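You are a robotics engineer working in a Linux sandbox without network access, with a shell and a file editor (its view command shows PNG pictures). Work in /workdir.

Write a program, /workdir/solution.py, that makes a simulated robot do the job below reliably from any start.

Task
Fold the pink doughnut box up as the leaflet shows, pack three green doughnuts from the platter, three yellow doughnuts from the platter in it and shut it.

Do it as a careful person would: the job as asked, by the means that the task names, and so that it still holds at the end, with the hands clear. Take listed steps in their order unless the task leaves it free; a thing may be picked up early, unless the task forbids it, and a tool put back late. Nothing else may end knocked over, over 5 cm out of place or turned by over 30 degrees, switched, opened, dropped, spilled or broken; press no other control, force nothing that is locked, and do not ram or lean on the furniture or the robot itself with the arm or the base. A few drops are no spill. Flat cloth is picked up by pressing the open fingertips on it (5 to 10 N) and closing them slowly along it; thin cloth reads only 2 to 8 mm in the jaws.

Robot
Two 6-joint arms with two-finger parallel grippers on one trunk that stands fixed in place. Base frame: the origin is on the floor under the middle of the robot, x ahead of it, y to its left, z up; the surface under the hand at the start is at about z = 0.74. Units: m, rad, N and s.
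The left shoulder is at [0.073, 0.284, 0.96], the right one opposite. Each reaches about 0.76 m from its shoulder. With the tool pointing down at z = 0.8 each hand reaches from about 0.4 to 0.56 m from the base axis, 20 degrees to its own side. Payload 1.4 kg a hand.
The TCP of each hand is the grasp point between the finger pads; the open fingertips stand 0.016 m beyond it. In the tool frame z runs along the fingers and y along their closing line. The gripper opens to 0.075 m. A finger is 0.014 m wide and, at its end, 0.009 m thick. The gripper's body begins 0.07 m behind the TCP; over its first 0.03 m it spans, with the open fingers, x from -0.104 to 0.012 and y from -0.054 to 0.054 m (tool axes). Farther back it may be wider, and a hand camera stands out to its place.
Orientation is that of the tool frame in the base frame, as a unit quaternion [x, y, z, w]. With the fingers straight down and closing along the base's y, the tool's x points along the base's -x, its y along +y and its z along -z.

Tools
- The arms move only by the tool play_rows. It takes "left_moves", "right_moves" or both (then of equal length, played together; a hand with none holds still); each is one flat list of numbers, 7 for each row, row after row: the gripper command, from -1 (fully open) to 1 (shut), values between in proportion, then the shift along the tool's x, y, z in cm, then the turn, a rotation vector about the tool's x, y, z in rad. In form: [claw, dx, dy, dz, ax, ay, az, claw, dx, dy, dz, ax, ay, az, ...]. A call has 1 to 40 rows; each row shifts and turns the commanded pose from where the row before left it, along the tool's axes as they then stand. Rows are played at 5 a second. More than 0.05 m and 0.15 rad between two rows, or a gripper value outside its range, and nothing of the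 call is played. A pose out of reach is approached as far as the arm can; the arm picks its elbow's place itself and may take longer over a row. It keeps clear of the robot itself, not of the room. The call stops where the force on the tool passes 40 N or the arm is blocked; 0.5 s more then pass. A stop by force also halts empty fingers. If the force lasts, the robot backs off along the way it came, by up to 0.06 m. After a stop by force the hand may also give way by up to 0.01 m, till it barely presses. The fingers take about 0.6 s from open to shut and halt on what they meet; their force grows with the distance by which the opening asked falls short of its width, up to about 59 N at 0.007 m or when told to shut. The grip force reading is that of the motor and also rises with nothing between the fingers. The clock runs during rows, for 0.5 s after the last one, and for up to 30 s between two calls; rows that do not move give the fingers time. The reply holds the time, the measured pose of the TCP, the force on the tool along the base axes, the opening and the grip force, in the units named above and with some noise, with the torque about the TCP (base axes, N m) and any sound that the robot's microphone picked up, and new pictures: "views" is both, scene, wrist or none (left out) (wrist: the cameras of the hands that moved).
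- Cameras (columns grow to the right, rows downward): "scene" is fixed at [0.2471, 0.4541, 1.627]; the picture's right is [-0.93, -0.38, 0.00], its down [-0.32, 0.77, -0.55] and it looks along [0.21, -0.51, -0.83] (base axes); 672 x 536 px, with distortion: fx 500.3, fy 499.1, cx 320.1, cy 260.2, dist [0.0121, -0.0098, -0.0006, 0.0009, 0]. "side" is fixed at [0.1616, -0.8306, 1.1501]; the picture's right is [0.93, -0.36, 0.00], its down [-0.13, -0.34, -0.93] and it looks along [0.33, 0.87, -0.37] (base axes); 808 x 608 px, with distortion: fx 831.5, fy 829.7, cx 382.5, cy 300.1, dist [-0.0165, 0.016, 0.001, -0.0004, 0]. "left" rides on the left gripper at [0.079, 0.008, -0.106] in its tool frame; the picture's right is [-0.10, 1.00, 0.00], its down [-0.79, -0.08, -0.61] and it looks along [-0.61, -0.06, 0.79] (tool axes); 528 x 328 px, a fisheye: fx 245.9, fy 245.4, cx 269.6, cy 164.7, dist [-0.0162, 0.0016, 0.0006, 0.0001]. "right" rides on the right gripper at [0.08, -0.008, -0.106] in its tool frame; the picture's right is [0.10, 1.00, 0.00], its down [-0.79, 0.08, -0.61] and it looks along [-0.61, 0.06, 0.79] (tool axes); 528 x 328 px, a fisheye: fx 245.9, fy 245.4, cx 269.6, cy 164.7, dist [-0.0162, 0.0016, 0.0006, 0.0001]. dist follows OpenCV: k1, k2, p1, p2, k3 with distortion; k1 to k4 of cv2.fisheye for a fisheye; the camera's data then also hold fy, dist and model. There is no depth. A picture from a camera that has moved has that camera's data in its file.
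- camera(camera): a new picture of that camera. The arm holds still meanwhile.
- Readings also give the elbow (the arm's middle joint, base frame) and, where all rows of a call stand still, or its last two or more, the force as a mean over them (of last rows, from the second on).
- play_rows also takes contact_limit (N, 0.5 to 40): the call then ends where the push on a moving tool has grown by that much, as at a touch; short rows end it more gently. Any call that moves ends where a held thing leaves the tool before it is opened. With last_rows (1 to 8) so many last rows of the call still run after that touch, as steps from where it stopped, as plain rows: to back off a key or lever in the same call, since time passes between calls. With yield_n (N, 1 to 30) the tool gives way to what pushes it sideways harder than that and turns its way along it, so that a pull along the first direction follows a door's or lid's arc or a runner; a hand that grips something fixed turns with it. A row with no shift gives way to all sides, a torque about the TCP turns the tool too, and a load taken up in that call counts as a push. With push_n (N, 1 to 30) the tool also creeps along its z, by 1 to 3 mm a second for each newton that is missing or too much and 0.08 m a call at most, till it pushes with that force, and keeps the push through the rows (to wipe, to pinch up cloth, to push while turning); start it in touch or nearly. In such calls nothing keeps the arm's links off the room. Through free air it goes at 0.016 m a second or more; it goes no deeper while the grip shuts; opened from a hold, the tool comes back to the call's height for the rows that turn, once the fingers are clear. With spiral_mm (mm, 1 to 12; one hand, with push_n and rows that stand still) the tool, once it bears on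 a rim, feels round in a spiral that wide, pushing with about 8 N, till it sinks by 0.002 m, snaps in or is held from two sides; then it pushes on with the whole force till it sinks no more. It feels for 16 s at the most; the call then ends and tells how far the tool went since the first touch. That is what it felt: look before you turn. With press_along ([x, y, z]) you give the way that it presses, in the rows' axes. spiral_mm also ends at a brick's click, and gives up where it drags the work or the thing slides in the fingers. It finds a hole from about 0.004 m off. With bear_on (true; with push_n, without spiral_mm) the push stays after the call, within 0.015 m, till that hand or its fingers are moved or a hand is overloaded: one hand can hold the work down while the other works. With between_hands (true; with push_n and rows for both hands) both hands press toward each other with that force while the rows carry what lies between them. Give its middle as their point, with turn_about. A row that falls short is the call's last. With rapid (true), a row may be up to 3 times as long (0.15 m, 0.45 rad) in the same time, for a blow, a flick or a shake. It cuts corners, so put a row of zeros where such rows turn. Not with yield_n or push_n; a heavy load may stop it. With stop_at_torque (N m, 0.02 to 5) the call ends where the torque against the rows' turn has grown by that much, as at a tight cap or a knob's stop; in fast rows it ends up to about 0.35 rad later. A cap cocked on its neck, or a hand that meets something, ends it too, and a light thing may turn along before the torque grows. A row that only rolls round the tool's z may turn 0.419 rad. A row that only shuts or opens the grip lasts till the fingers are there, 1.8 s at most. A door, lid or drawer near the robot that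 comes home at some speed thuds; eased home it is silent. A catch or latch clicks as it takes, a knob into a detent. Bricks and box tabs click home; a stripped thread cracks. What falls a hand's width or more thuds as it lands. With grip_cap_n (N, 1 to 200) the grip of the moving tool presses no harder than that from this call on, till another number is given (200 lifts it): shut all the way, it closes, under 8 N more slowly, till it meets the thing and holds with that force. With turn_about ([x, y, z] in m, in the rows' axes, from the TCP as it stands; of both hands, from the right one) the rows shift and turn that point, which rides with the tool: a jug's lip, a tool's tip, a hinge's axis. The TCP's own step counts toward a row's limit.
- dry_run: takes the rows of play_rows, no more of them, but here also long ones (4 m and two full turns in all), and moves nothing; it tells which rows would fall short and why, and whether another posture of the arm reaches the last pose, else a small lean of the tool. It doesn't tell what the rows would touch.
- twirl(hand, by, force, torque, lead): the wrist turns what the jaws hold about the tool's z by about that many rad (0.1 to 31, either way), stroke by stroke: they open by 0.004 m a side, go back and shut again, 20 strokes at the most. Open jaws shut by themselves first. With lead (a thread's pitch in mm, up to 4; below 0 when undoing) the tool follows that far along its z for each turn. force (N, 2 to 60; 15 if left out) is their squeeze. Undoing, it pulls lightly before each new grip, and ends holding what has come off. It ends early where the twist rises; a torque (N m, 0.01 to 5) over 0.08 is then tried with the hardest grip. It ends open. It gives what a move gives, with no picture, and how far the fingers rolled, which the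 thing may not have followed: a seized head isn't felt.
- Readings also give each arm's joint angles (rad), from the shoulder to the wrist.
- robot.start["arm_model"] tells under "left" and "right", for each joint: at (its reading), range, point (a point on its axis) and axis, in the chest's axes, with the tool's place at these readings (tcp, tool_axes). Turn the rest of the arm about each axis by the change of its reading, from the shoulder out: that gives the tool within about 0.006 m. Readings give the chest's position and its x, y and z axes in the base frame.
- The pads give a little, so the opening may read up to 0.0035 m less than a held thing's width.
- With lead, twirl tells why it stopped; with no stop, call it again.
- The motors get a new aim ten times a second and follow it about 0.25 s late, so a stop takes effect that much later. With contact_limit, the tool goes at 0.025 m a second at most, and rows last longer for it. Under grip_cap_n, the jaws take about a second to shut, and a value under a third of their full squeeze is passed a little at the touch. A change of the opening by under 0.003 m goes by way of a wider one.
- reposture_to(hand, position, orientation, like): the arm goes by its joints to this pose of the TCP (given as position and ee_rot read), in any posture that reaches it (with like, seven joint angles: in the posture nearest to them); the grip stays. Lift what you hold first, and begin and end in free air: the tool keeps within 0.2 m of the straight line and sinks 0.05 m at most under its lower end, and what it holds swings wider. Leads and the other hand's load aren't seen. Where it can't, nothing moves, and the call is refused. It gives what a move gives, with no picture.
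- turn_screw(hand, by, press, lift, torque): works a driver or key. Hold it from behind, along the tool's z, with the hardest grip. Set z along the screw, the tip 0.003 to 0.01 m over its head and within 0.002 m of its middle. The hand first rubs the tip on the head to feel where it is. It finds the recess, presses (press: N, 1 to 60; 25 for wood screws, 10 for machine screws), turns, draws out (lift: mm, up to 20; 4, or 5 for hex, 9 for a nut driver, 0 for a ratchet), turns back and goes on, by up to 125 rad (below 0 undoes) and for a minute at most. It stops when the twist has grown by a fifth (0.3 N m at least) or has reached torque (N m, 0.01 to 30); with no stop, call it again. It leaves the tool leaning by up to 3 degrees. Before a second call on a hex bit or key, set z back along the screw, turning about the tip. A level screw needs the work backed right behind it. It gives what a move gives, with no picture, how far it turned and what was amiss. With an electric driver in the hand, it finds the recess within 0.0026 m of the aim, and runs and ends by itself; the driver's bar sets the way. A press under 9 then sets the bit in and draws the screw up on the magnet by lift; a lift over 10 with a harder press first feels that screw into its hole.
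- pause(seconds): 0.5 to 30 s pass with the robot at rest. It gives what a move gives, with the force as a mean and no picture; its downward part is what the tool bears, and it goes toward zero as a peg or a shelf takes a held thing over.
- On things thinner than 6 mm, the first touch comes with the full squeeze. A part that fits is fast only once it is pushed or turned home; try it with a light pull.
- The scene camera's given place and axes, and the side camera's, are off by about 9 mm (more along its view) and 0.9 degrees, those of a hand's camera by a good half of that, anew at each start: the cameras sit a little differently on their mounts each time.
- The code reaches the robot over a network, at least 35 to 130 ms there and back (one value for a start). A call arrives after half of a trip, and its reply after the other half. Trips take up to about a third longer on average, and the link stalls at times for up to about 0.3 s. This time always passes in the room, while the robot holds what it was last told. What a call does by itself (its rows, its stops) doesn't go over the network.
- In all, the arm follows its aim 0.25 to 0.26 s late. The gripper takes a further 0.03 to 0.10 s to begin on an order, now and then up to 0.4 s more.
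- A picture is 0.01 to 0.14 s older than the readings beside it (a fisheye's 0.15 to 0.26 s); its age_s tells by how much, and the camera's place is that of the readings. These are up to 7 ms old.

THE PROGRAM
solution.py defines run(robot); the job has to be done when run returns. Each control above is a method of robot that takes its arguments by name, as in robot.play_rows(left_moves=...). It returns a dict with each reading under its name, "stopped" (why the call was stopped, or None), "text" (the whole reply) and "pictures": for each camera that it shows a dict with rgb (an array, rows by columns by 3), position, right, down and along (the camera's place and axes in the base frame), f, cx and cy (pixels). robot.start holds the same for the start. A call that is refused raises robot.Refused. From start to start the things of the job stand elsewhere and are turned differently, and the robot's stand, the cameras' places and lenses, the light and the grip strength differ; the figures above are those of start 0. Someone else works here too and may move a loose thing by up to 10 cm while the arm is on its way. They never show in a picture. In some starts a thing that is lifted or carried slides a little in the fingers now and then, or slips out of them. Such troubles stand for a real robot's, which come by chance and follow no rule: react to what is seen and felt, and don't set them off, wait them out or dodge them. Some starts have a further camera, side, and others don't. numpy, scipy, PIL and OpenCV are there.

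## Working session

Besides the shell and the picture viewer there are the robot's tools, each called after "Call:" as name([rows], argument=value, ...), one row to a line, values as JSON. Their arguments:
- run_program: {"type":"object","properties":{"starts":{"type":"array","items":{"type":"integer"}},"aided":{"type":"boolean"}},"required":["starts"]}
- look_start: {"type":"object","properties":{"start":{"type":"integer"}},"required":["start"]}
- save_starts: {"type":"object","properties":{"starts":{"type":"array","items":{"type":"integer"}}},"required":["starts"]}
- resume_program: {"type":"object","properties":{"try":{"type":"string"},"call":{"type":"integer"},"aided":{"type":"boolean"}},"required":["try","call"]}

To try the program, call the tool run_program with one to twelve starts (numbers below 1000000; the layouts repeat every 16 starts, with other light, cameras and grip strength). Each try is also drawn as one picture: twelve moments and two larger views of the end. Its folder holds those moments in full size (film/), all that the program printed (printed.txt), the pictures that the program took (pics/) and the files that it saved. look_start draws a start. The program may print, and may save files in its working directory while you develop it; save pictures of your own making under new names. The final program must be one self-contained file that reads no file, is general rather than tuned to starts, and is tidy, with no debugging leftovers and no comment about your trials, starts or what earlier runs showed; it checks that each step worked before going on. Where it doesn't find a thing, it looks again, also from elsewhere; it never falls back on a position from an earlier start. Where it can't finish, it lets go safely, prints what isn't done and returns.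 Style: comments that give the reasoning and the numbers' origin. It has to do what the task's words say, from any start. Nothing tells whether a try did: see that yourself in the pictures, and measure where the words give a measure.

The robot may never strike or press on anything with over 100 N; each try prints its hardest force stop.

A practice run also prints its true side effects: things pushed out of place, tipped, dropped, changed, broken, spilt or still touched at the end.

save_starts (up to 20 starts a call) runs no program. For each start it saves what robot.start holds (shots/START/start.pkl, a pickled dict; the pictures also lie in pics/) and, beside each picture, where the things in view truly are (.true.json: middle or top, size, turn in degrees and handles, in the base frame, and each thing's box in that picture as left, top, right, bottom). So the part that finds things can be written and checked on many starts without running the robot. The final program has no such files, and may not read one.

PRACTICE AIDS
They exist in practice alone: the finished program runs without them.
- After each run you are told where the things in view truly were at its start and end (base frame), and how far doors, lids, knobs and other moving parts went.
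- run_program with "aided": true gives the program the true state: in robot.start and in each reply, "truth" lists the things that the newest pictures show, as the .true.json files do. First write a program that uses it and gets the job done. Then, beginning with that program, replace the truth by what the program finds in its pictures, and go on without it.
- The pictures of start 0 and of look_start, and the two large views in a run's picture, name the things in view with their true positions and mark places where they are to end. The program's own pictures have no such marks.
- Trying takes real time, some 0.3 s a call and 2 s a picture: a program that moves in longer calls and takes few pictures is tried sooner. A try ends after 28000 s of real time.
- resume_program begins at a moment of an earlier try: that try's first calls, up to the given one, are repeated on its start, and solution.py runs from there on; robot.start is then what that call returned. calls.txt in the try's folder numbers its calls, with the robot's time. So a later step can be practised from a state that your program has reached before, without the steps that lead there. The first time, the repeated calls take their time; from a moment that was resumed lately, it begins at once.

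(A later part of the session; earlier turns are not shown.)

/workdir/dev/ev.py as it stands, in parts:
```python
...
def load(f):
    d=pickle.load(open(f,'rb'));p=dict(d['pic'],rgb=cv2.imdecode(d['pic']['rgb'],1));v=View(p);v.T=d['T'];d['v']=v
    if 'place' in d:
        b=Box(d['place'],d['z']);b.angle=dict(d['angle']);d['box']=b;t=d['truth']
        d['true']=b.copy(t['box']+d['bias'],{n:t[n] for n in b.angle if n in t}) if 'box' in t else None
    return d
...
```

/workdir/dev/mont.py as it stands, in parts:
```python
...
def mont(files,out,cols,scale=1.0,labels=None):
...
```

```bash
cd /workdir; cat src/i_pack.py src/j_job.py src/z_run.py
```

```text
# ----------------------------------------------------------------------------- packing
# Two rows of three, clear of the wings and the flap that come down along the walls. The corners come first:
# they are the hardest to get the fingers into.

SLOTS = [(0.065, 0.035), (-0.065, 0.035), (0.065, -0.031), (-0.065, -0.031), (0, 0.035), (0, -0.031)]
WANTED = {"green": 3, "yellow": 3}
GRIP = (0, 0, 0.009)  # of the tool, at a doughnut's middle: the pads then hold it at its widest


def over_doughnut(place, R, lift, width=None):
    return Step(placed(place + lift * UP, R, GRIP), width)


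def packed(rig):
    """The doughnuts that lie inside the walls."""
    return [d for d in rig.doughnuts if (np.abs(apply(inv(rig.box.T), d.place)[:2]) < (0.09, 0.062)).all()]


def missing(rig, among):
    return {colour: count - sum(d.colour == colour for d in among) for colour, count in WANTED.items()}


def survey(rig):
    """Look for the doughnuts to the right of the box, and farther afield till all are found."""
    def attempt(k):
        arm, x, y = spots[k]
        rig.park(rig.left if arm is rig.right else rig.right)
        rig.goto(arm, rig.lookout(arm, np.array([x, y, 0]), 60 if arm is rig.right else -60, 0.21), picture=True)
        rig.see_doughnuts(rig.view(arm))

    x, y = rig.box.place[:2]
    u, v = (x - 0.02, y - 0.34) if rig.room.rim is None else rig.room.rim.mean(0)[:2]
    spots = [(rig.right, u, v + shift) for shift in (-0.06, 0.05, 0.16, -0.17)] + [(rig.left, x, y + shift) for shift in (0, -0.1, 0.1)]
    until(lambda: max(missing(rig, rig.doughnuts).values()) <= 0, attempt, len(spots), "not all doughnuts were found")


def holds(rig, arm, place, width, pitch, others):
    """The best way to stand round a doughnut at that place with the hand so pitched: (clearance, orientation) or None."""
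    hand, ways = hand_points(width), []
    for yaw in range(-180, 180, 15):
        T = placed(place, hand_down(yaw, pitch, yaw), GRIP)
        # The robot keeps the wrist, 0.16 m behind the fingers, 0.225 m or more before its body's axis.
        if apply(T, (0, 0, -0.16))[0] > 0.225 and all(gap(T, other) > 0.05 for other in rig.failed_grips):
            points = apply(T, hand)
            low = points[points[:, 2] < place[2] + 0.004]
            gaps = [rig.box.clearance(points[points[:, 2] > place[2]]).min(), np.linalg.norm(low[:, None] - rig.room.rim, axis=-1).min()]
            ways.append((min(gaps + [d.clearance(points).min() for d in others]), T[:3, :3]))
    for clearance, R in sorted(ways, key=lambda way: -way[0])[:14]:
        if arm.margin([over_doughnut(place, R, lift) for lift in (0, 0.075)]) > 0.04:
            return clearance, R
    return None


def free_slot(rig, others):
    """The first slot that is not taken, shifted a little away from doughnuts that crowd it."""
    grid = np.stack(np.meshgrid(np.linspace(-0.07, 0.07, 71), np.linspace(-0.034, 0.042, 39), [MIDDLE]), -1).reshape(-1, 3)
    room = np.min([np.linalg.norm(apply(rig.box.T, grid) - d.place, axis=1) for d in others] + [np.ones(len(grid))], axis=0)
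    for allowed in (0.012, 1):
        for slot in SLOTS:
            off = np.linalg.norm(grid[:, :2] - slot, axis=1) + 10 * np.maximum(0, 0.06 - room)
            if off.min() < allowed and room[off.argmin()] > 0.055:
                return grid[off.argmin()]
    return None


def plan_move(rig):
    """Which arm takes which doughnut to which slot, with what pitch and orientation of the hand at its place."""
    inside = packed(rig)
    lacking = missing(rig, inside)
    loose = [d for d in rig.doughnuts if d not in inside and lacking[d.colour] > 0]
    slot = free_slot(rig, inside)
    if slot is None:
        # One lies across two slots: put that right first.
        loose = [max(inside, key=lambda d: np.linalg.norm(apply(inv(rig.box.T), d.place)[:2] - SLOTS, axis=1).min())]
        slot = free_slot(rig, [d for d in inside if d not in loose])
    # The hand must lean alike at both ends, or the doughnut would be set down askew.
    plans = []
    for arm in (rig.right, rig.left):
        for pitch in (0, 10, 20, 30):
            there = holds(rig, arm, apply(rig.box.T, slot), 0.064, pitch, [d for d in inside if d not in loose])
            for d in sorted(loose, key=lambda d: -np.linalg.norm(d.place - arm.points[0])) if there else ():
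                here = holds(rig, arm, d.place, 0.07, pitch, [other for other in rig.doughnuts if other is not d])
                if here:
                    plans.append((min(here[0], there[0], 0.004) - pitch * 1e-5, arm, d, slot, pitch, here[1]))
                    if here[0] > 0.002:
                        break
        # The left arm is calibrated less well over the platter, so it only stands in.
        if plans and max(plan[0] for plan in plans) > -0.008:
            break
    if not plans:
        raise Failed("a doughnut is out of reach")
    return max(plans, key=lambda plan: plan[0])[1:]


def pick_up(rig, arm, doughnut, R):
    """Returns the place it was taken from, or None."""
    rig.goto(arm, over_doughnut(doughnut.place, R, 0.075, 0.07), picture=True)
    rig.see_doughnuts(rig.view(arm))
    near = [d for d in rig.doughnuts if d.colour == doughnut.colour and np.linalg.norm(d.place - doughnut.place) < 0.015]
    if not near:
        raise Again
    place = near[0].place
    done = rig.move(arm, [over_doughnut(place, R, 0.03)], pace=0.02) and rig.move(arm, [over_doughnut(place, R, 0)], pace=0.008, rest=1)
    # 6 N hold it without denting it.
    if done and rig.move(arm, [over_doughnut(place, R, 0, 0)], rest=6, grip_cap_n=6) and arm.holds_doughnut():
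        rig.doughnuts.remove(near[0])
        rig.move(arm, [over_doughnut(place, R, 0.075)], pace=0.02)
        return place
    rig.failed_grips.append(over_doughnut(place, R, 0).T)
    return None


def over_slot(rig, arm, slot, pitch):
    """Carry the doughnut over its slot, wherever the box now is. Returns place and orientation, or None."""
    for _ in range(3):
        before, way = rig.box, holds(rig, arm, apply(rig.box.T, slot), 0.064, pitch, packed(rig))
        if way is None or not arm.holds_doughnut():
            break
        if rig.goto(arm, over_doughnut(apply(before.T, slot), way[1], 0.075, 0), picture=True):
            if rig.look(arm) and gap(before.T, rig.box.T) < 0.025:
                return apply(rig.box.T, slot), way[1]
    return None


def pack_one(rig):
    arm, doughnut, slot, pitch, R = plan_move(rig)
    rig.park(rig.left if arm is rig.right else rig.right)
    origin = pick_up(rig, arm, doughnut, R)
    if origin is not None:
        goal = over_slot(rig, arm, slot, pitch)
        if goal is None and arm.holds_doughnut():
            goal = origin, R
            rig.goto(arm, over_doughnut(*goal, 0.075, 0))
        if arm.holds_doughnut() and rig.move(arm, [over_doughnut(*goal, 0.06), over_doughnut(*goal, 0.025)]):
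            rig.move(arm, [over_doughnut(*goal, -0.001)], pace=0.006, rest=1)
    T = arm.pose()
    rig.move(arm, [Step(T, 0.064)], rest=3, grip_cap_n=200)
    rig.move(arm, [Step(pose((0, 0, max(0.0, rig.box.z + 0.1 - T[2, 3]))) @ T)], pace=0.015, picture=True)
    rig.see_doughnuts(rig.view(arm))


def pack(rig):
    def attempt(_):
        station = stations(rig.room)["lid"]
        if gap(rig.box.T, on_table(*station, rig.box.z)) > 0.05:
            rig.park(rig.right)
            carry(rig, station, 0.02)
        survey(rig)
        if not done():
            pack_one(rig)

    def done():
        return max(missing(rig, packed(rig)).values()) <= 0

    until(done, attempt, 20, "not all doughnuts are in the box")


# ----------------------------------------------------------------------------- the job
# The left arm does most of the folding. Its wrist and the robot's body leave each stroke only a narrow range of places,
# so the box is moved between them; the table's edge, the leaflet and the platter shift those places.

def prepare(rig):
    for _ in range(3):
        views = rig.calibrate()
        if views:
            break
    else:
        raise Failed("the flat box was not found")
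    rig.room = Room(views, rig.box)
    survey(rig)
    middle = np.median([d.place for d in rig.doughnuts], axis=0)
    rig.room.add_platter(sorted(rig.doughnuts, key=lambda d: np.linalg.norm(d.place - middle))[:6])
    rig.park(rig.right)


def stand_up(rig, name, top, least, station=None, **more):
    """Fold a flap that lies flat, till it stands by itself at `least` degrees or more."""
    def attempt(_):
        if station is not None:
            carry(rig, station, 0.022)
        else:
            # The outer finger needs the table under it, the hand must keep clear of the robot's body,
            # and right of y = 0.08 the left arm does not reach.
            c = Crease(rig.box, name)
            dx = max(rig.room.front + 0.005 - c.point(0.069, 0)[0], 0.265 - c.point(0.026, 0)[0])
            shift = np.maximum((dx, 0.08 - rig.box.place[1], 0), 0)
            if shift.max() > 0.01 and strokes[-3:] != [slide] * 3:
                slide(rig, shift)
                return strokes.append(slide)
        # A finger gets under an edge at about 15 degrees; where it has just failed to, the edge must come up farther.
        if rig.box.angle[name] < (22 if strokes[-1] is fold else 13):
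            pinch(rig, name, strokes.count(pinch))
            strokes.append(pinch)
        else:
            fold(rig, name, top, **more)
            strokes.append(fold)

    strokes = [None]
    until(lambda: rig.box.angle[name] >= least, attempt, 24, f"the {name} does not stand")


def turn_in(rig, name, least, station, **more):
    def attempt(k):
        carry(rig, station)
        twist(rig, name, 146 + 2 * k, **more)

    until(lambda: rig.box.angle[name] >= least, attempt, 5, f"the {name} is not turned in")


def stations(room):
    """Where the box lies for each kind of stroke."""
    # The flat front reaches 0.19 m towards the platter, the half raised one 0.15 m.
    y, close = max(0.28, room.platter_y + 0.215), max(0.17, room.platter_y + 0.115)
    roll_y = max(0.19, room.platter_y + 0.14)
    # Work on the near side keeps clear of the robot's body from x = 0.392 on, and presses on the table 0.106 m from the middle.
    near = max(np.clip(room.back - 0.15, 0.392, 0.405), room.front + 0.125)
    # The whole front wall must bear on the table while it is rocked on, or the tray spins.
    outwards = max(0, room.front + 0.118 - 0.365)
    tilt = (0.365 + outwards, max(y + 0.01, 0.29 + 0.7 * outwards), 0)
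    return {"side": (min(0.405, room.back - 0.165), y, 0),
            "near front ear": (near, y, 0), "far front ear": tilt, "tilt": tilt,
            "roll": (0.37 - 1.5 * (roll_y - 0.19), roll_y, 0),
            "near back ear": (near, close, 0), "far back ear": (min(near, 0.405), close, 0),
            "near wing": (max(near, room.front + 0.18), close, 0), "far wing": (0.38, 0.25, 0),
            "lid": (0.37, max(0.14, room.platter_y + 0.11), 0)}


def fold_sides(rig):
    at = stations(rig.room)
    # The near one first: later the wrist would hit the far one.
    stand_up(rig, "near side", 152, 83, via=at["side"], to=at["side"])
    stand_up(rig, "far side", 152, 83, at["side"], via=at["near front ear"], to=at["near front ear"])


def fold_front_ears(rig):
    for name in ("near front ear", "far front ear"):
        turn_in(rig, name, 72, stations(rig.room)[name])


def lift_front(rig):
    def attempt(_):
        carry(rig, stations(rig.room)["tilt"])
        tilt(rig)

    until(lambda: rig.box.angle["front wall"] > 18, attempt, 6, "the front wall is not raised")


def roll_front(rig):
    def attempt(_):
        rig.park(rig.right)
        carry(rig, stations(rig.room)["roll"], by=None if rig.box.angle["wall top"] else "far side")
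        roll(rig, clicks)
        if rig.clicks < clicks and rig.box.angle["front wall"] > 80:
            rig.park(rig.left)
            seat(rig)

    clicks = rig.clicks + 2
    until(lambda: rig.clicks >= clicks, attempt, 5, "the front wall's tabs have not clicked home")
    rig.park(rig.right)
    held = {**ROLLED, **dict.fromkeys(["near side", "far side", "near front ear", "far front ear"], 90)}
    rig.box, rig.locked = rig.box.copy(angles=held), set(held)


def fold_back_ears(rig):
    for name, prop in (("near back ear", 0.03), ("far back ear", -0.03)):
        turn_in(rig, name, 78, stations(rig.room)[name], prop=prop)
    rig.park(rig.right)


WING, FLAP = 145, 128


def crease_lid(rig):
    """Wings and flap can only be got at while the lid lies flat. Left at about 85 and 75 degrees, they still
    find their way in (a wing at 82 may land on its wall), and then press on the walls hard enough to keep the lid shut."""
    at = stations(rig.room)
    stand_up(rig, "near wing", WING, 82, at["near wing"])
    stand_up(rig, "far wing", WING, 82, at["far wing"])
    stand_up(rig, "lid flap", FLAP, 68, at["far wing"], along=-0.02)


def fold_back(rig):
    def attempt(_):
        carry(rig, stations(rig.room)["lid"], 0.02)
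        rig.goto(rig.left, lift_steps(rig.box, 52)[0][0])
        free = pin(rig, rig.right, (-0.04, 0), 28, 0, 90)
        try:
            if rig.box.angle["back wall"] < 12:
                lift_back(rig)
            if rig.box.angle["back wall"] >= 12:
                raise_back(rig)
        finally:
            rig.move(rig.right, free)

    until(lambda: rig.box.angle["back wall"] > 33, attempt, 4, "the back wall is not raised")


def shut_lid(rig):
    def attempt(_):
        if rig.box.angle["back wall"] < 60:
            carry(rig, stations(rig.room)["lid"], 0.04)
        shut(rig)
        rig.park(rig.right)
        # Give the lid time to spring open, if it is going to.
        rig.take(rig.robot.pause(seconds=8))
        rig.look(rig.left, {"lid": (10, 95)}, instead={"back wall": 45, "lid": 20})

    until(lambda: rig.box.angle["back wall"] > 80 and rig.box.angle["lid"] > 86, attempt, 4, "the lid does not stay shut")


STEPS = (("finding the box and the doughnuts", prepare), ("folding the sides up", fold_sides),
         ("turning the front ears in", fold_front_ears), ("raising the front wall", lift_front),
         ("rolling the front wall over the ears", roll_front), ("turning the back ears in", fold_back_ears),
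         ("creasing the lid's wings and flap", crease_lid), ("raising the back wall", fold_back),
         ("packing the doughnuts", pack), ("shutting the lid", shut_lid))


def run(robot):
    rig = Rig(robot)
    for k, (_, step) in enumerate(STEPS):
        try:
            step(rig)
        except (Failed, robot.Refused) as trouble:
            print(f"Stopped: {trouble}. Not done: {', '.join(name for name, _ in STEPS[k:])}.")
            for arm in (rig.left, rig.right):
                if arm.tips()[2] < TABLE + 0.08:
                    rig.let_go(arm)
            break
    else:
        print("The box is folded, holds three green and three yellow doughnuts, and is shut.")
    rig.park(rig.right)
    rig.park(rig.left)
```

```bash
cd /workdir; tail -32 runs/086_start128/printed.txt | cut -c1-300; sed -n '255,290p' runs/086_start128/calls.txt | cut -c1-200; ls runs/086_start128/film runs/086_start128/*.pkl | tail -40
```

```text
FAILED 8 Failed('the box could not be made out')
255 1051.1 s play_rows
256 1053.8 s play_rows
257 1063.5 s play_rows
258 1065.1 s play_rows
259 1066.7 s play_rows
260 1070.3 s play_rows
261 1071.8 s play_rows
262 1078.1 s play_rows
263 1082.1 s play_rows
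264 1083.9 s play_rows
265 1085.5 s play_rows
266 1088.0 s play_rows
267 1096.1 s play_rows
268 1097.7 s play_rows
269 1099.4 s play_rows
270 1102.4 s play_rows
271 1103.9 s play_rows
272 1110.2 s play_rows
273 1116.1 s play_rows
274 1121.0 s play_rows
275 1125.2 s play_rows
276 1127.0 s play_rows
277 1128.7 s play_rows
278 1131.3 s play_rows
279 1139.3 s play_rows
280 1140.9 s play_rows
281 1142.6 s play_rows
282 1149.4 s play_rows
283 1150.8 s play_rows
284 1155.8 s play_rows
285 1161.2 s play_rows
286 1166.7 s play_rows
287 1174.2 s play_rows
288 1179.2 s play_rows
runs/086_start128/look273.pkl
runs/086_start128/look274.pkl
runs/086_start128/look284.pkl
runs/086_start128/look285.pkl
runs/086_start128/look286.pkl
runs/086_start128/look287.pkl
runs/086_start128/look288.pkl
runs/086_start128/nuts015.pkl
runs/086_start128/nuts237.pkl
runs/086_start128/nuts246.pkl
runs/086_start128/nuts247.pkl
runs/086_start128/nuts256.pkl
runs/086_start128/nuts257.pkl
runs/086_start128/nuts266.pkl
runs/086_start128/nuts267.pkl
runs/086_start128/nuts278.pkl
runs/086_start128/nuts279.pkl
runs/086_start128/room.pkl
runs/086_start128/state0.pkl
runs/086_start128/state1.pkl
runs/086_start128/state2.pkl
runs/086_start128/state3.pkl
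runs/086_start128/state4.pkl
runs/086_start128/state5.pkl
runs/086_start128/state6.pkl
runs/086_start128/state7.pkl

runs/086_start128/film:
00_0s.png
01_41s.png
02_81s.png
03_128s.png
04_199s.png
05_285s.png
06_363s.png
07_507s.png
08_710s.png
09_890s.png
10_1044s.png
11_1179s.png
```

```bash
cd /workdir; cat dev/mont.py; ls runs/086_start128/pics | tail -30; python3 - <<'E'
import sys; sys.path.insert(0,'dev')
import pickle, cv2, numpy as np
from mont import mont
fs=[]
for n in ['look262','nuts266','look272','look273','look274','nuts278','nuts279','look284','look285']:
    d=pickle.load(open(f'runs/086_start128/{n}.pkl','rb'))
    im=cv2.imdecode(d['pic']['rgb'],1)[...,::-1]
    cv2.imwrite(f'/tmp/{n}.png', im); fs.append(f'/tmp/{n}.png')
mont(fs,'view/m.png',3,1.0,[f[5:-4] for f in fs])
E
```

```text
import sys,cv2,numpy as np
def mont(files,out,cols,scale=1.0,labels=None):
    ims=[]
    for i,f in enumerate(files):
        im=cv2.imread(f) if isinstance(f,str) else f
        if im is None: im=np.zeros((100,100,3),np.uint8)
        if scale!=1: im=cv2.resize(im,None,fx=scale,fy=scale,interpolation=cv2.INTER_AREA if scale<1 else cv2.INTER_CUBIC)
        im=im.copy()
        if labels: cv2.putText(im,str(labels[i]),(4,16),0,0.5,(0,255,255),1)
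        ims.append(im)
    h=max(i.shape[0] for i in ims);w=max(i.shape[1] for i in ims)
    rows=(len(ims)+cols-1)//cols
    M=np.zeros((rows*h,cols*w,3),np.uint8)
    for k,im in enumerate(ims):
        M[k//cols*h:k//cols*h+im.shape[0],k%cols*w:k%cols*w+im.shape[1]]=im
    cv2.imwrite(out,M)
if __name__=='__main__':
    mont(sys.argv[4:],sys.argv[1],int(sys.argv[2]),float(sys.argv[3]),[f.split('/')[-1][:-4] for f in sys.argv[4:]])
309_right.json
309_right.png
310_right.json
310_right.png
315_right.json
315_right.png
319_right.json
319_right.png
320_right.json
320_right.png
326_right.json
326_right.png
327_right.json
327_right.png
328_right.json
328_right.png
332_right.json
332_right.png
333_right.json
333_right.png
338_right.json
338_right.png
339_right.json
339_right.png
341_right.json
341_right.png
342_right.json
342_right.png
343_right.json
343_right.png
```

View /workdir/view/m.png

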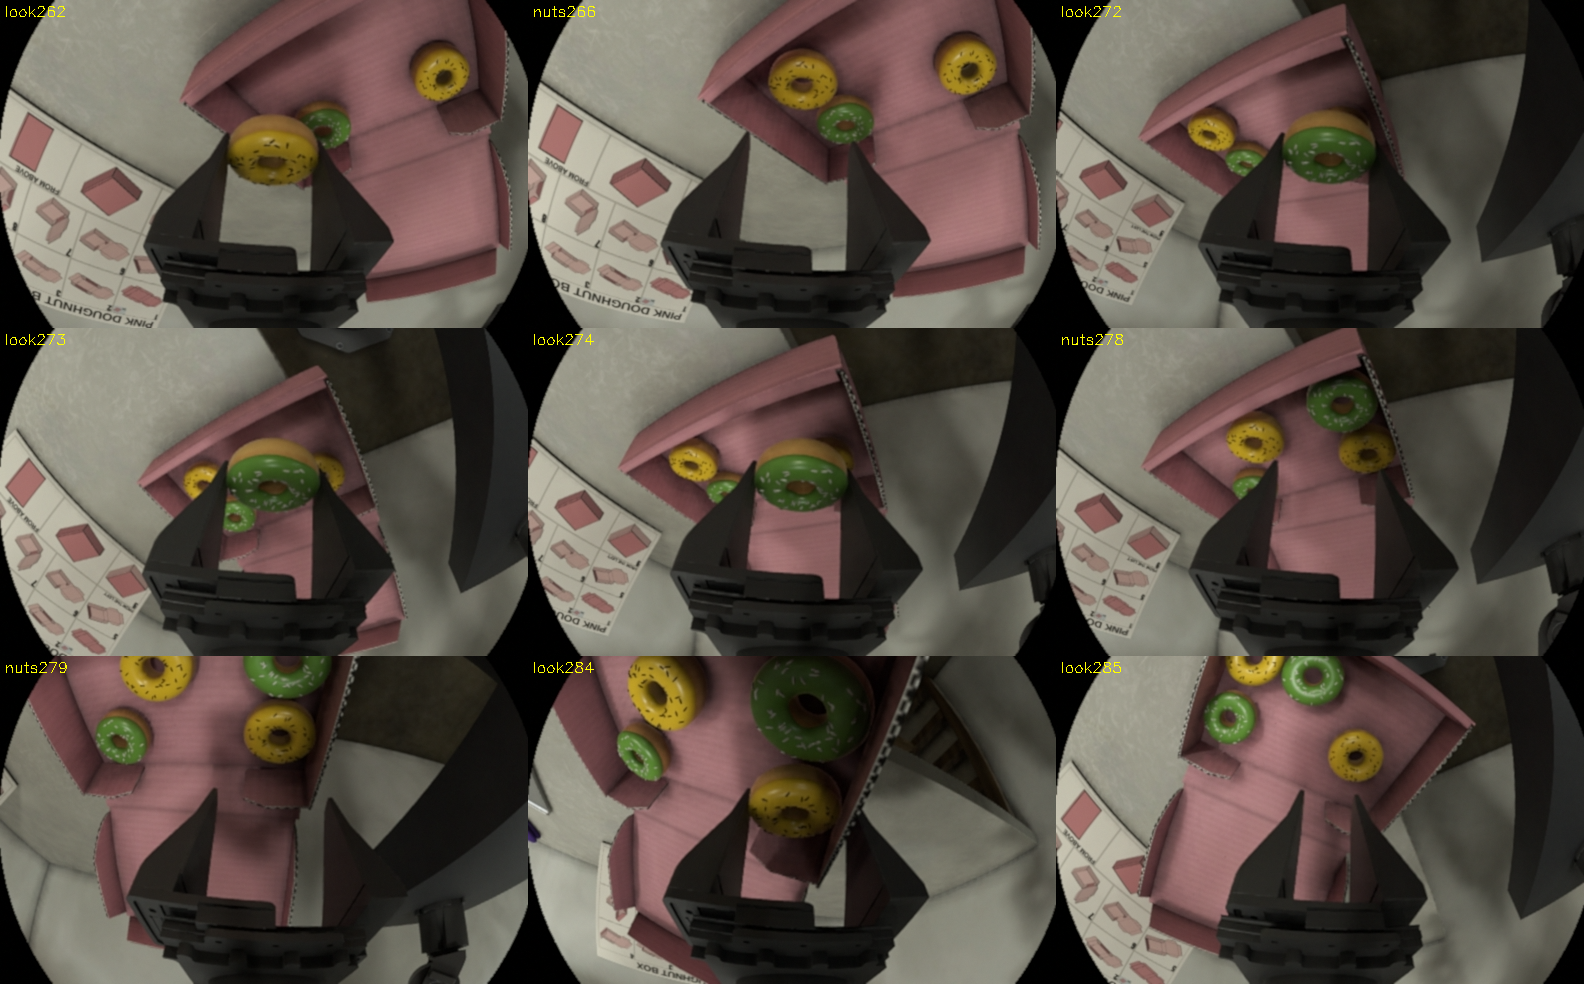

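```bash
cd /workdir; cat src/a_geom.py src/b_box.py src/f_rig.py
```

```text
import re

import cv2
import numpy as np
from scipy.ndimage import map_coordinates
from scipy.spatial.transform import Rotation

TABLE = 0.74  # height of the table top, as given; refined when the arms are calibrated
UP = np.array([0.0, 0.0, 1.0])


class Failed(Exception):
    """A step could not be done; the text says which."""


    """Things are not as a stroke was planned for, so it has to be planned anew."""


def until(done, attempt, tries, what):
    """Call attempt(number of the try) till done() holds."""
    for k in range(tries):
        if done():
            return
        try:
            attempt(k)
        except Again:
            pass
    if not done():
        raise Failed(what)


# ----------------------------------------------------------------------------- geometry

def sin(degrees):
    return np.sin(np.radians(degrees))


def cos(degrees):
    return np.cos(np.radians(degrees))


def rot(v):
    return cv2.Rodrigues(np.asarray(v, float))[0]


def rotvec(R):
    return cv2.Rodrigues(np.ascontiguousarray(R))[0].ravel()


def pose(p=(0, 0, 0), R=np.eye(3)):
    T = np.eye(4)
    T[:3, :3], T[:3, 3] = R, p
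    return T


def inv(T):
    return pose(-T[:3, :3].T @ T[:3, 3], T[:3, :3].T)


def nudge(x):
    """Pose from a shift and a rotation vector."""
    return pose(x[:3], rot(x[3:6]))


def on_table(x, y, yaw, z=0.0):
    return pose((x, y, z), rot((0, 0, yaw)))


def apply(T, P):
    return np.asarray(P, float) @ T[:3, :3].T + T[:3, 3]


def unit(v):
    return v / (np.linalg.norm(v, axis=-1, keepdims=True) + 1e-12)


def turn_about(point, axis, angle):
    R = rot(np.asarray(axis) * angle)
    return pose(point - R @ point, R)


def blend(A, B, t):
    R = A[:3, :3] @ rot(t * rotvec(A[:3, :3].T @ B[:3, :3]))
    return pose(A[:3, 3] + t * (B[:3, 3] - A[:3, 3]), R)


def gap(A, B):
    """How far apart two poses are; a radian counts as the 0.1 m by which it moves the hand's body."""
    return np.linalg.norm(A[:3, 3] - B[:3, 3]) + 0.1 * np.linalg.norm(rotvec(A[:3, :3].T @ B[:3, :3]))


def hand_down(yaw=0.0, lean=0.0, towards=0.0):
    """Fingers down, turned by yaw, then pointing `lean` off the vertical to the heading `towards` (degrees).
    At yaw 0 the hand camera looks along +x and the jaws close along y."""
    yaw, lean, towards = np.radians([yaw, lean, towards])
    return rot(lean * np.array([np.sin(towards), -np.cos(towards), 0])) @ rot((0, 0, yaw)) @ np.diag([-1.0, 1, -1])


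def placed(p, R, point=(0, 0, 0.015)):
    """Tool pose that puts `point` of the tool (by default the fingertips' middle) at p."""
    return pose(np.asarray(p, float) - R @ np.asarray(point, float), R)


def jacobian(f, x, step=1e-5):
    r = f(x)
    return r, np.array([(f(x + step * e) - r) / step for e in np.eye(len(x))]).T


# ----------------------------------------------------------------------------- the box
# Box frame: origin on the table under the middle of the bottom, y towards the lid, x to the far side.
# All sizes were measured on pictures of the flat blank. The card is 3 mm thick and hinges at half of that.

CARD = 0.003


def mirrored(half):
    return half + [(-x, y) for x, y in half[::-1]]


def panel_table():
    """name: (parent, a point of the hinge, direction from the hinge out along the panel, outline)."""
    table = {
        "bottom": (None, (0, 0), (0, 1), mirrored([(0.109, -0.082), (0.109, 0.081)])),
        "front wall": ("bottom", (0, -0.082), (0, -1), mirrored([(0.108, -0.131), (0.108, -0.082)])),
        "wall top": ("front wall", (0, -0.131), (0, -1), mirrored([(0.106, -0.138), (0.107, -0.131)])),
        "inner wall": ("wall top", (0, -0.138), (0, -1), mirrored([(0.1032, -0.1832), (0.106, -0.138)])),
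        "back wall": ("bottom", (0, 0.081), (0, 1), mirrored([(0.108, 0.081), (0.108, 0.131)])),
        "lid": ("back wall", (0, 0.131), (0, 1), mirrored([(0.104, 0.131), (0.104, 0.283)])),
        "lid flap": ("lid", (0, 0.283), (0, 1), mirrored([(0.1003, 0.283), (0.0879, 0.3255)])),
    }
    ear = [(0.110, 0.079), (0.155, 0.079), (0.155, 0.1178), (0.1455, 0.1364), (0.110, 0.1364)]
    wing = [(0.104, 0.133), (0.1161, 0.1404), (0.127, 0.1515), (0.1367, 0.1657), (0.1453, 0.1833),
            (0.1453, 0.2622), (0.104, 0.2787)]
    side = [(0.109, -0.078), (0.1577, -0.078), (0.1577, 0.078), (0.109, 0.078)]
    for name, sx in (("far", 1), ("near", -1)):
        table[name + " side"] = ("bottom", (sx * 0.109, 0), (sx, 0), [(sx * x, y) for x, y in side[::sx]])
        table[name + " wing"] = ("lid", (sx * 0.104, 0.22), (sx, 0), [(sx * x, y) for x, y in wing[::sx]])
        for end, sy in (("front", -1), ("back", 1)):
            table[f"{name} {end} ear"] = (name + " side", (sx * 0.132, sy * 0.079), (0, sy),
                                          [(sx * x, sy * y) for x, y in ear[::sx * sy]])
    return table


class Panel:
    def __init__(self, parent, hinge, out, outline):
        self.parent = parent
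        self.hinge = np.array([*hinge, CARD / 2])
        self.out = np.array([*out, 0.0])
        self.axis = np.cross(self.out, UP)  # a positive turn about it raises the panel
        self.outline = np.array([(x, y, CARD / 2) for x, y in outline])  # anticlockwise
        self.normals = unit(np.cross(np.roll(self.outline, -1, 0) - self.outline, UP))
        self.length = ((self.outline - self.hinge) @ self.out).max()
        # Points for the edge search, every 6 mm, leaving out the corners.
        points, normals = [], []
        for a, b, n in zip(self.outline, np.roll(self.outline, -1, 0), self.normals):
            size = np.linalg.norm(b - a)
            count = int((size - 0.006) / 0.006)
            for k in range(count):
                points.append(a + (b - a) * (0.003 + (k + 0.5) / count * (size - 0.006)) / size)
                normals.append(n)
        self.points, self.point_normals = np.array(points), np.array(normals)

    def beyond(self, P):
        """How far points in the blank's plane lie outside the outline."""
        return (P @ self.normals.T - (self.outline * self.normals).sum(1)).max(-1)


PANELS = {name: Panel(*entry) for name, entry in panel_table().items()}
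HINGES = [name for name in PANELS if name != "bottom"]
# Which of each panel's points lie on a cut edge rather than on a crease.
CUT = {name: np.all([other.beyond(p.points) > 0.0012 for key, other in PANELS.items()
                     if key == p.parent or other.parent == name], axis=0) for name, p in PANELS.items()}


class Box:
    """What is known of the box: its place on the table and each crease's angle (degrees, 0 = flat)."""

    def __init__(self, place, z=TABLE):
        self.place = np.array(place, float)  # x, y, yaw
        self.z = z
        self.angle = dict.fromkeys(HINGES, 0.0)

    def copy(self, place=None, angles=()):
        twin = Box(self.place if place is None else place, self.z)
        twin.angle = {**self.angle, **dict(angles)}
        return twin

    @property
    def yaw(self):
        return np.degrees(self.place[2])

    @property
    def T(self):
        return on_table(*self.place, self.z)

    def frames(self):
        """For each panel the pose that carries its points from the flat blank to the world."""
        frames = {"bottom": self.T}
        for name in HINGES:
            p = PANELS[name]
            frames[name] = frames[p.parent] @ turn_about(p.hinge, p.axis, np.radians(self.angle[name]))
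        return frames

    def motion(self, place):
        """What carries the box to that place."""
        return on_table(*place, self.z) @ inv(self.T)

    def edge_points(self):
        frames = self.frames()
        return np.concatenate([apply(frames[name], p.points) for name, p in PANELS.items()])

    def clearance(self, P):
        """Distance of each point from the card."""
        frames, out = self.frames(), []
        for name, p in PANELS.items():
            local = apply(inv(frames[name]), P)
            out.append(np.hypot(np.maximum(p.beyond(local), 0), local[..., 2] - CARD / 2))
        return np.min(out, axis=0) - CARD / 2


def first_hit(frames, eye, rays):
    """Distance along each ray to the nearest panel, inf if there is none."""
    best = np.full(len(rays), np.inf)
    for name, p in PANELS.items():
        back = inv(frames[name])
        o, d = apply(back, eye), rays @ back[:3, :3].T
        t = (CARD / 2 - o[2]) / np.where(np.abs(d[:, 2]) < 1e-9, 1e-9, d[:, 2])
        hit = (p.beyond(o + t[:, None] * d) < 0.0005) & (t > 0) & (t < best)
        best[hit] = t[hit]
    return best


# ----------------------------------------------------------------------------- the robot as a whole

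class Rig:
    """Both arms with their cameras, and what is known of the box, the doughnuts and the table."""

    def __init__(self, robot):
        self.robot, self.reply = robot, robot.start
        self.left, self.right = Arm("left", robot.start), Arm("right", robot.start)
        self.box = self.room = None
        self.locked = set()  # creases that other panels hold fast
        self.doughnuts, self.failed_grips, self.clicks = [], [], 0
        self.slipped_at = None  # the row in which the last stop came, if that was for a slip

    # ---- moving

    def take(self, reply):
        self.reply = reply
        self.left.read(reply)
        self.right.read(reply)
        self.clicks += sum(line.count("click") for line in reply["text"].splitlines() if line.startswith("heard"))

    def send(self, rows, rest=0, picture=False, **options):
        """Play rows (per arm), then stand still for `rest` rows. True if all of them were played."""
        # The arm swings out for a second, and a hand camera's picture is a quarter of a second old.
        count = max(len(r) for r in rows.values()) + max(rest, 5 * picture)
        for arm, own in rows.items():
            own += [[1 - 2 * arm.asked / OPEN] + [0] * 6] * (count - len(own))
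        for first in range(0, count, 40):
            moves = {arm.hand + "_moves": [float(x) for row in own[first:first + 40] for x in row] for arm, own in rows.items()}
            self.take(self.robot.play_rows(**moves, views="wrist" if picture and first + 40 >= count else "none", **options))
            text, stopped = self.reply["text"], self.reply["stopped"]
            if stopped or "as far as the arm can" in text:
                # A stop resets the commands of both arms, so one that was holding the box down has to press anew.
                halted = (self.left, self.right) if stopped else tuple(rows)
                pressing = {arm: (arm.aim, arm.wrench) for arm in halted if arm not in rows and arm.wrench.any()}
                for arm in halted:
                    arm.restart()
                    arm.adrift = True
                for arm, push in pressing.items():
                    self.send({arm: arm.row(*push)})
                row = re.search(r"row (\d+).*left the tool", text)
                self.slipped_at = row and first + int(row.group(1))
                return False
        return True

    def resync(self, arm):
        """Rows are relative, and a stop leaves the command known only roughly: in free air, name it outright."""
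        if arm.adrift:
            T = arm.chain(arm.command)[0]
            try:
                self.take(self.robot.reposture_to(hand=arm.hand, position=T[:3, 3].tolist(), like=np.insert(arm.q, 2, 0).tolist(),
                                                  orientation=Rotation.from_matrix(T[:3, :3]).as_quat().tolist()))
            except self.robot.Refused:
                return
            arm.aim, arm.lead, arm.adrift = arm.q.copy(), np.zeros(6), False

    def move(self, arm, steps, pace=0.012, **options):
        return self.send({arm: arm.rows_along(steps, pace)}, **options)

    def squeeze(self, arm, steps, pace=0.012, **options):
        """Like move, for card that is meant to give way between the jaws. The robot takes that for a slip, so go on."""
        for _ in range(6):
            parts = [arm.rows_along([step], pace) for step in steps]
            if self.send({arm: sum(parts, [])}, **options):
                return True
            if not self.slipped_at:
                break
            steps = steps[min(np.searchsorted(np.cumsum([len(part) for part in parts]), self.slipped_at), len(steps) - 1):]
        return False

    def goto(self, arm, step, **options):
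        """Through free air to the step's pose, over whatever of the box is in the way."""
        self.resync(arm)
        arm.asked = step.width
        A, B = arm.pose(arm.aim), step.T
        way = [arm.solve(B)[0]]
        if self.box is not None and gap(A, pose((*B[:2, 3], A[2, 3]), B[:3, :3])) > 0.045:
            edges = self.box.edge_points()
            passed = np.linalg.norm(edges[:, None, :2] - np.linspace(A[:2, 3], B[:2, 3], 12), axis=-1).min(1) < 0.11
            top = max(self.box.z + 0.11, edges[passed, 2].max(initial=0) + 0.05)
            way = [arm.solve(pose((*T[:2, 3], top), T[:3, :3]), q)[0] for T, q in ((A, arm.aim), (B, way[0])) if T[2, 3] < top - 0.01] + way
        return self.send({arm: [row for q in way for row in arm.rows_to(q)]}, **options)

    def park(self, arm):
        """Out of the other arm's way, and clear of the box and the platter."""
        spot = (0.27, 0.47, 0.97) if arm is self.left else (0.27, -0.34, 0.94)
        if np.linalg.norm(arm.tips() - spot) > 0.04:
            self.goto(arm, Step(placed(spot, hand_down(0)), OPEN))

    def approach(self, arm, step):
        """Go to a stroke's first step and look from there."""
        before = self.box
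        if not self.goto(arm, step, picture=True) or not self.look(arm) or gap(before.T, self.box.T) > 0.025:
            raise Again

    def withdraw(self, arm, steps, finished=True, **options):
        """Play a stroke's way out; from its nearest step, if the stroke was not finished."""
        first = 0 if finished else int(np.argmin([gap(arm.pose(), step.T) for step in steps]))
        if not self.move(arm, steps[first:], pace=0.02, picture=True, **options):
            self.let_go(arm)

    def let_go(self, arm):
        """Loosen the jaws, draw the fingers back and lift them."""
        T = arm.pose()
        back = T @ pose((0, 0, -0.03))
        self.move(arm, [Step(T, min(OPEN, arm.width + 0.015))], rest=3, grip_cap_n=200)
        self.move(arm, [Step(back), Step(pose(0.06 * UP) @ back)])

    # ---- looking

    def view(self, arm):
        """A hand camera's picture, with the camera where calibration puts it."""
        if arm.hand not in (self.reply.get("pictures") or {}):
            self.reply = dict(self.reply, **self.robot.camera(camera=arm.hand))
        view = View(self.reply["pictures"][arm.hand])
        view.T, view.arm, view.q, view.width = arm.camera(arm.q), arm, arm.q.copy(), arm.width
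        return view

    def lookout(self, arm, spot, turn=0.0, height=0.14):
        """A step that puts the hand over the spot, or as near to that as the arm reaches with ease.
        The camera then sees clear of the fingers from 0.08 m before the spot to as far beyond it, and widely to both sides."""
        base = arm.points[0, :2]
        heading = np.degrees(np.arctan2(*(spot[:2] - base)[::-1]))
        p = base + unit(spot[:2] - base) * np.clip(np.linalg.norm(spot[:2] - base), 0.27, 0.48)
        width = arm.asked if arm.holds_doughnut() else OPEN
        return Step(placed((*p, max(spot[2], self.box.z) + height), hand_down(heading + turn)), width)

    def look(self, arm, ranges=(), drift=0.015, instead=None):
        """Find the box anew, and measure the creases in `ranges` (name: bounds of its angle); `instead` holds angles
        that it may have sprung to. True if that worked from where the hand is, False if it had to look from elsewhere."""
        ranges = dict(ranges)
        loose = {name: 8 if "ear" in name else 4 for name, a in self.box.angle.items() if abs(a) > 3 and name not in self.locked}
        panel = next(iter(ranges), "bottom")
        spot = apply(self.box.frames()[panel], PANELS[panel].outline.mean(0))
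        for other in (None, (0, 0.12), (70, 0.14), (-70, 0.14), (0, 0.21)):
            if other:
                self.goto(arm, self.lookout(arm, spot, *other), picture=True)
            view = self.view(arm)
            box, share, doubt = follow(view, self.box, loose, ranges, drift)
            if instead and share < 0.7:
                sprung = follow(view, self.box.copy(angles=instead), {**loose, **dict.fromkeys(instead, 12)}, ranges, drift)
                box, share, doubt = max((box, share, doubt), sprung, key=lambda found: found[1])
            if share > 0.5 and all(doubt[name] < 5 for name in ranges):
                self.shift_box(box)
                return not other
        raise Failed("the box could not be made out")

    def shift_box(self, box):
        """What lies in the box has gone along with it."""
        for doughnut in packed(self):
            doughnut.place = apply(self.box.motion(box.place), doughnut.place)
        self.box = box

    def see_doughnuts(self, view):
        """Bring the list of doughnuts up to date: one that should show in this picture but doesn't has gone."""
        found, eye = find_doughnuts(view, self.box.z + MIDDLE), view.T[:3, 3]
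        turns = np.arange(0, 360, 30)
        for known in self.doughnuts:
            ring = known.place + 0.02 * np.c_[cos(turns), sin(turns), 0 * turns] + 0.008 * UP
            shows = (view.sample(view.light, view.project(ring)) > view.dark).all()
            shows &= (first_hit(self.box.frames(), eye, unit(ring - eye)) > np.linalg.norm(ring - eye, axis=1)).all()
            shows &= np.linalg.norm((known.place - eye)[:2]) < eye[2] - known.place[2]
            if not shows and all(np.linalg.norm(d.place - known.place) > 0.04 for d in found):
                found.append(known)
        self.doughnuts = found

    # ---- calibration

    def calibrate(self):
        """Find the blank and use it as a target: its outline tells where a hand camera truly is.
        Returns the pictures taken, or None if they disagree, as when the blank was moved meanwhile."""
        left, right = self.left, self.right
        self.box, self.sightings = None, []
        self.send({left: left.rows_to(left.solve(placed((0.27, 0.3, 0.94), hand_down(0)))[0]),
                   right: right.rows_to(right.solve(placed((0.27, -0.34, 0.94), hand_down(0)))[0])})
        for y in (0.2, 0.35, 0.05):
            self.goto(left, Step(placed((0.27, y, 0.95), hand_down(0)), OPEN), picture=True)
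            view = self.view(left)
            place, match = search_box(view, Box((0.4, 0.2, 0)), np.radians(np.arange(-180, 180, 4)))
            if match > 0.4:
                self.box = Box(place)
                if self.sight(view):
                    break
        else:
            return None
        # Heading of the camera, distance and height of the fingertips from the spot looked at, lean and its heading.
        for arm, plan in ((left, ((60, 0.10, 0.15, 20, 120), (100, 0.12, 0.10, 0, 0), (10, 0.05, 0.08, 30, 0),
                                  (-50, 0.10, 0.14, 25, -120), (-85, 0.14, 0.10, 0, 0), (-20, -0.03, 0.12, 10, 30))),
                          (right, ((70, 0.27, 0.17, 5, 40), (110, 0.20, 0.10, 30, 130), (50, 0.20, 0.12, 30, 10),
                                   (90, 0.16, 0.08, 10, 50)))):
            for heading, distance, height, lean, towards in plan:
                spot = apply(self.box.T, (0, 0.06 if arm is left else 0, height))
                p = spot - distance * np.array([cos(heading), sin(heading), 0])
                offset = p[:2] - arm.points[0, :2]
                p[:2] = arm.points[0, :2] + unit(offset) * np.clip(np.linalg.norm(offset), 0.24, 0.46)
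                p[0] = np.clip(p[0], 0.27, self.box.place[0] + 0.06)
                self.goto(arm, Step(placed(p, hand_down(heading, lean, towards)), OPEN), picture=True)
                self.sight(self.view(arm))
            self.park(arm)
        views = [sighting[0] for sighting, misfit in zip(self.sightings, self.misfits) if misfit < 3]
        if sum(v.arm is left for v in views) < 5 or sum(v.arm is right for v in views) < 3:
            return None
        for view in views:
            view.T = view.arm.camera(view.q)
        return views

    def sight(self, view):
        """Add a picture of the flat blank to the calibration and fit that anew."""
        T, doubt, share = locate_camera(view, self.box)
        if share < 0.6:
            trial = self.box.copy(search_box(view, self.box, self.box.place[2] + np.radians(np.arange(-48, 49, 4)))[0])
            T, doubt, share = locate_camera(view, trial)
            T = self.box.T @ inv(trial.T) @ T
        if share < 0.6:
            return False
        arm = view.arm
        tips = np.array([(0.0059, side * (view.width / 2 + 0.0016), 0.0149) for side in (-1, 1)])  # their visible ends
        seen = view.fingertips(view.project(tips, arm.mount))
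        # The arm model itself is good to about a millimetre and 0.2 degrees.
        weight = np.linalg.cholesky(np.linalg.inv(doubt + np.diag([0.0007] * 3 + [0.003] * 3) ** 2)).T
        self.sightings.append((view, inv(self.box.T) @ T, weight, arm.weight(view.q), tips, seen))
        arms = (self.left, self.right)

        def misfit(x):
            fitted = {a: TYPICAL + SPREAD * x[4 + 18 * k:22 + 18 * k] for k, a in enumerate(arms)}
            blank, out = on_table(*x[:3], TABLE + 0.003 * x[3]), [x[3:]]
            for v, measured, w, load, ends, pixels in self.sightings:
                f = fitted[v.arm]
                mount = v.arm.mount @ nudge(f[12:])
                off = inv(blank @ measured) @ v.arm.chain(v.q + f[:6] + f[6:12] * load)[0] @ mount
                out += [w @ np.r_[off[:3, 3], rotvec(off[:3, :3])], np.nan_to_num(v.project(ends, mount) - pixels).ravel() / 0.7]
            return np.concatenate(out)

        x = np.r_[self.box.place, (self.box.z - TABLE) / 0.003, np.concatenate([(a.fitted - TYPICAL) / SPREAD for a in arms])]
        for softness in (100, 10, 3, 2):
            r, J = jacobian(misfit, x)
            w = 1 / (1 + (r / softness) ** 2)
            x = x - np.linalg.solve(J.T @ (J * w[:, None]), J.T @ (w * r))
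        self.box.place, self.box.z = x[:3], TABLE + 0.003 * x[3]
        for k, a in enumerate(arms):
            a.fitted = TYPICAL + SPREAD * x[4 + 18 * k:22 + 18 * k]
        self.misfits = np.sqrt((misfit(x)[37:].reshape(-1, 10)[:, :6] ** 2).mean(1))
        return True
```

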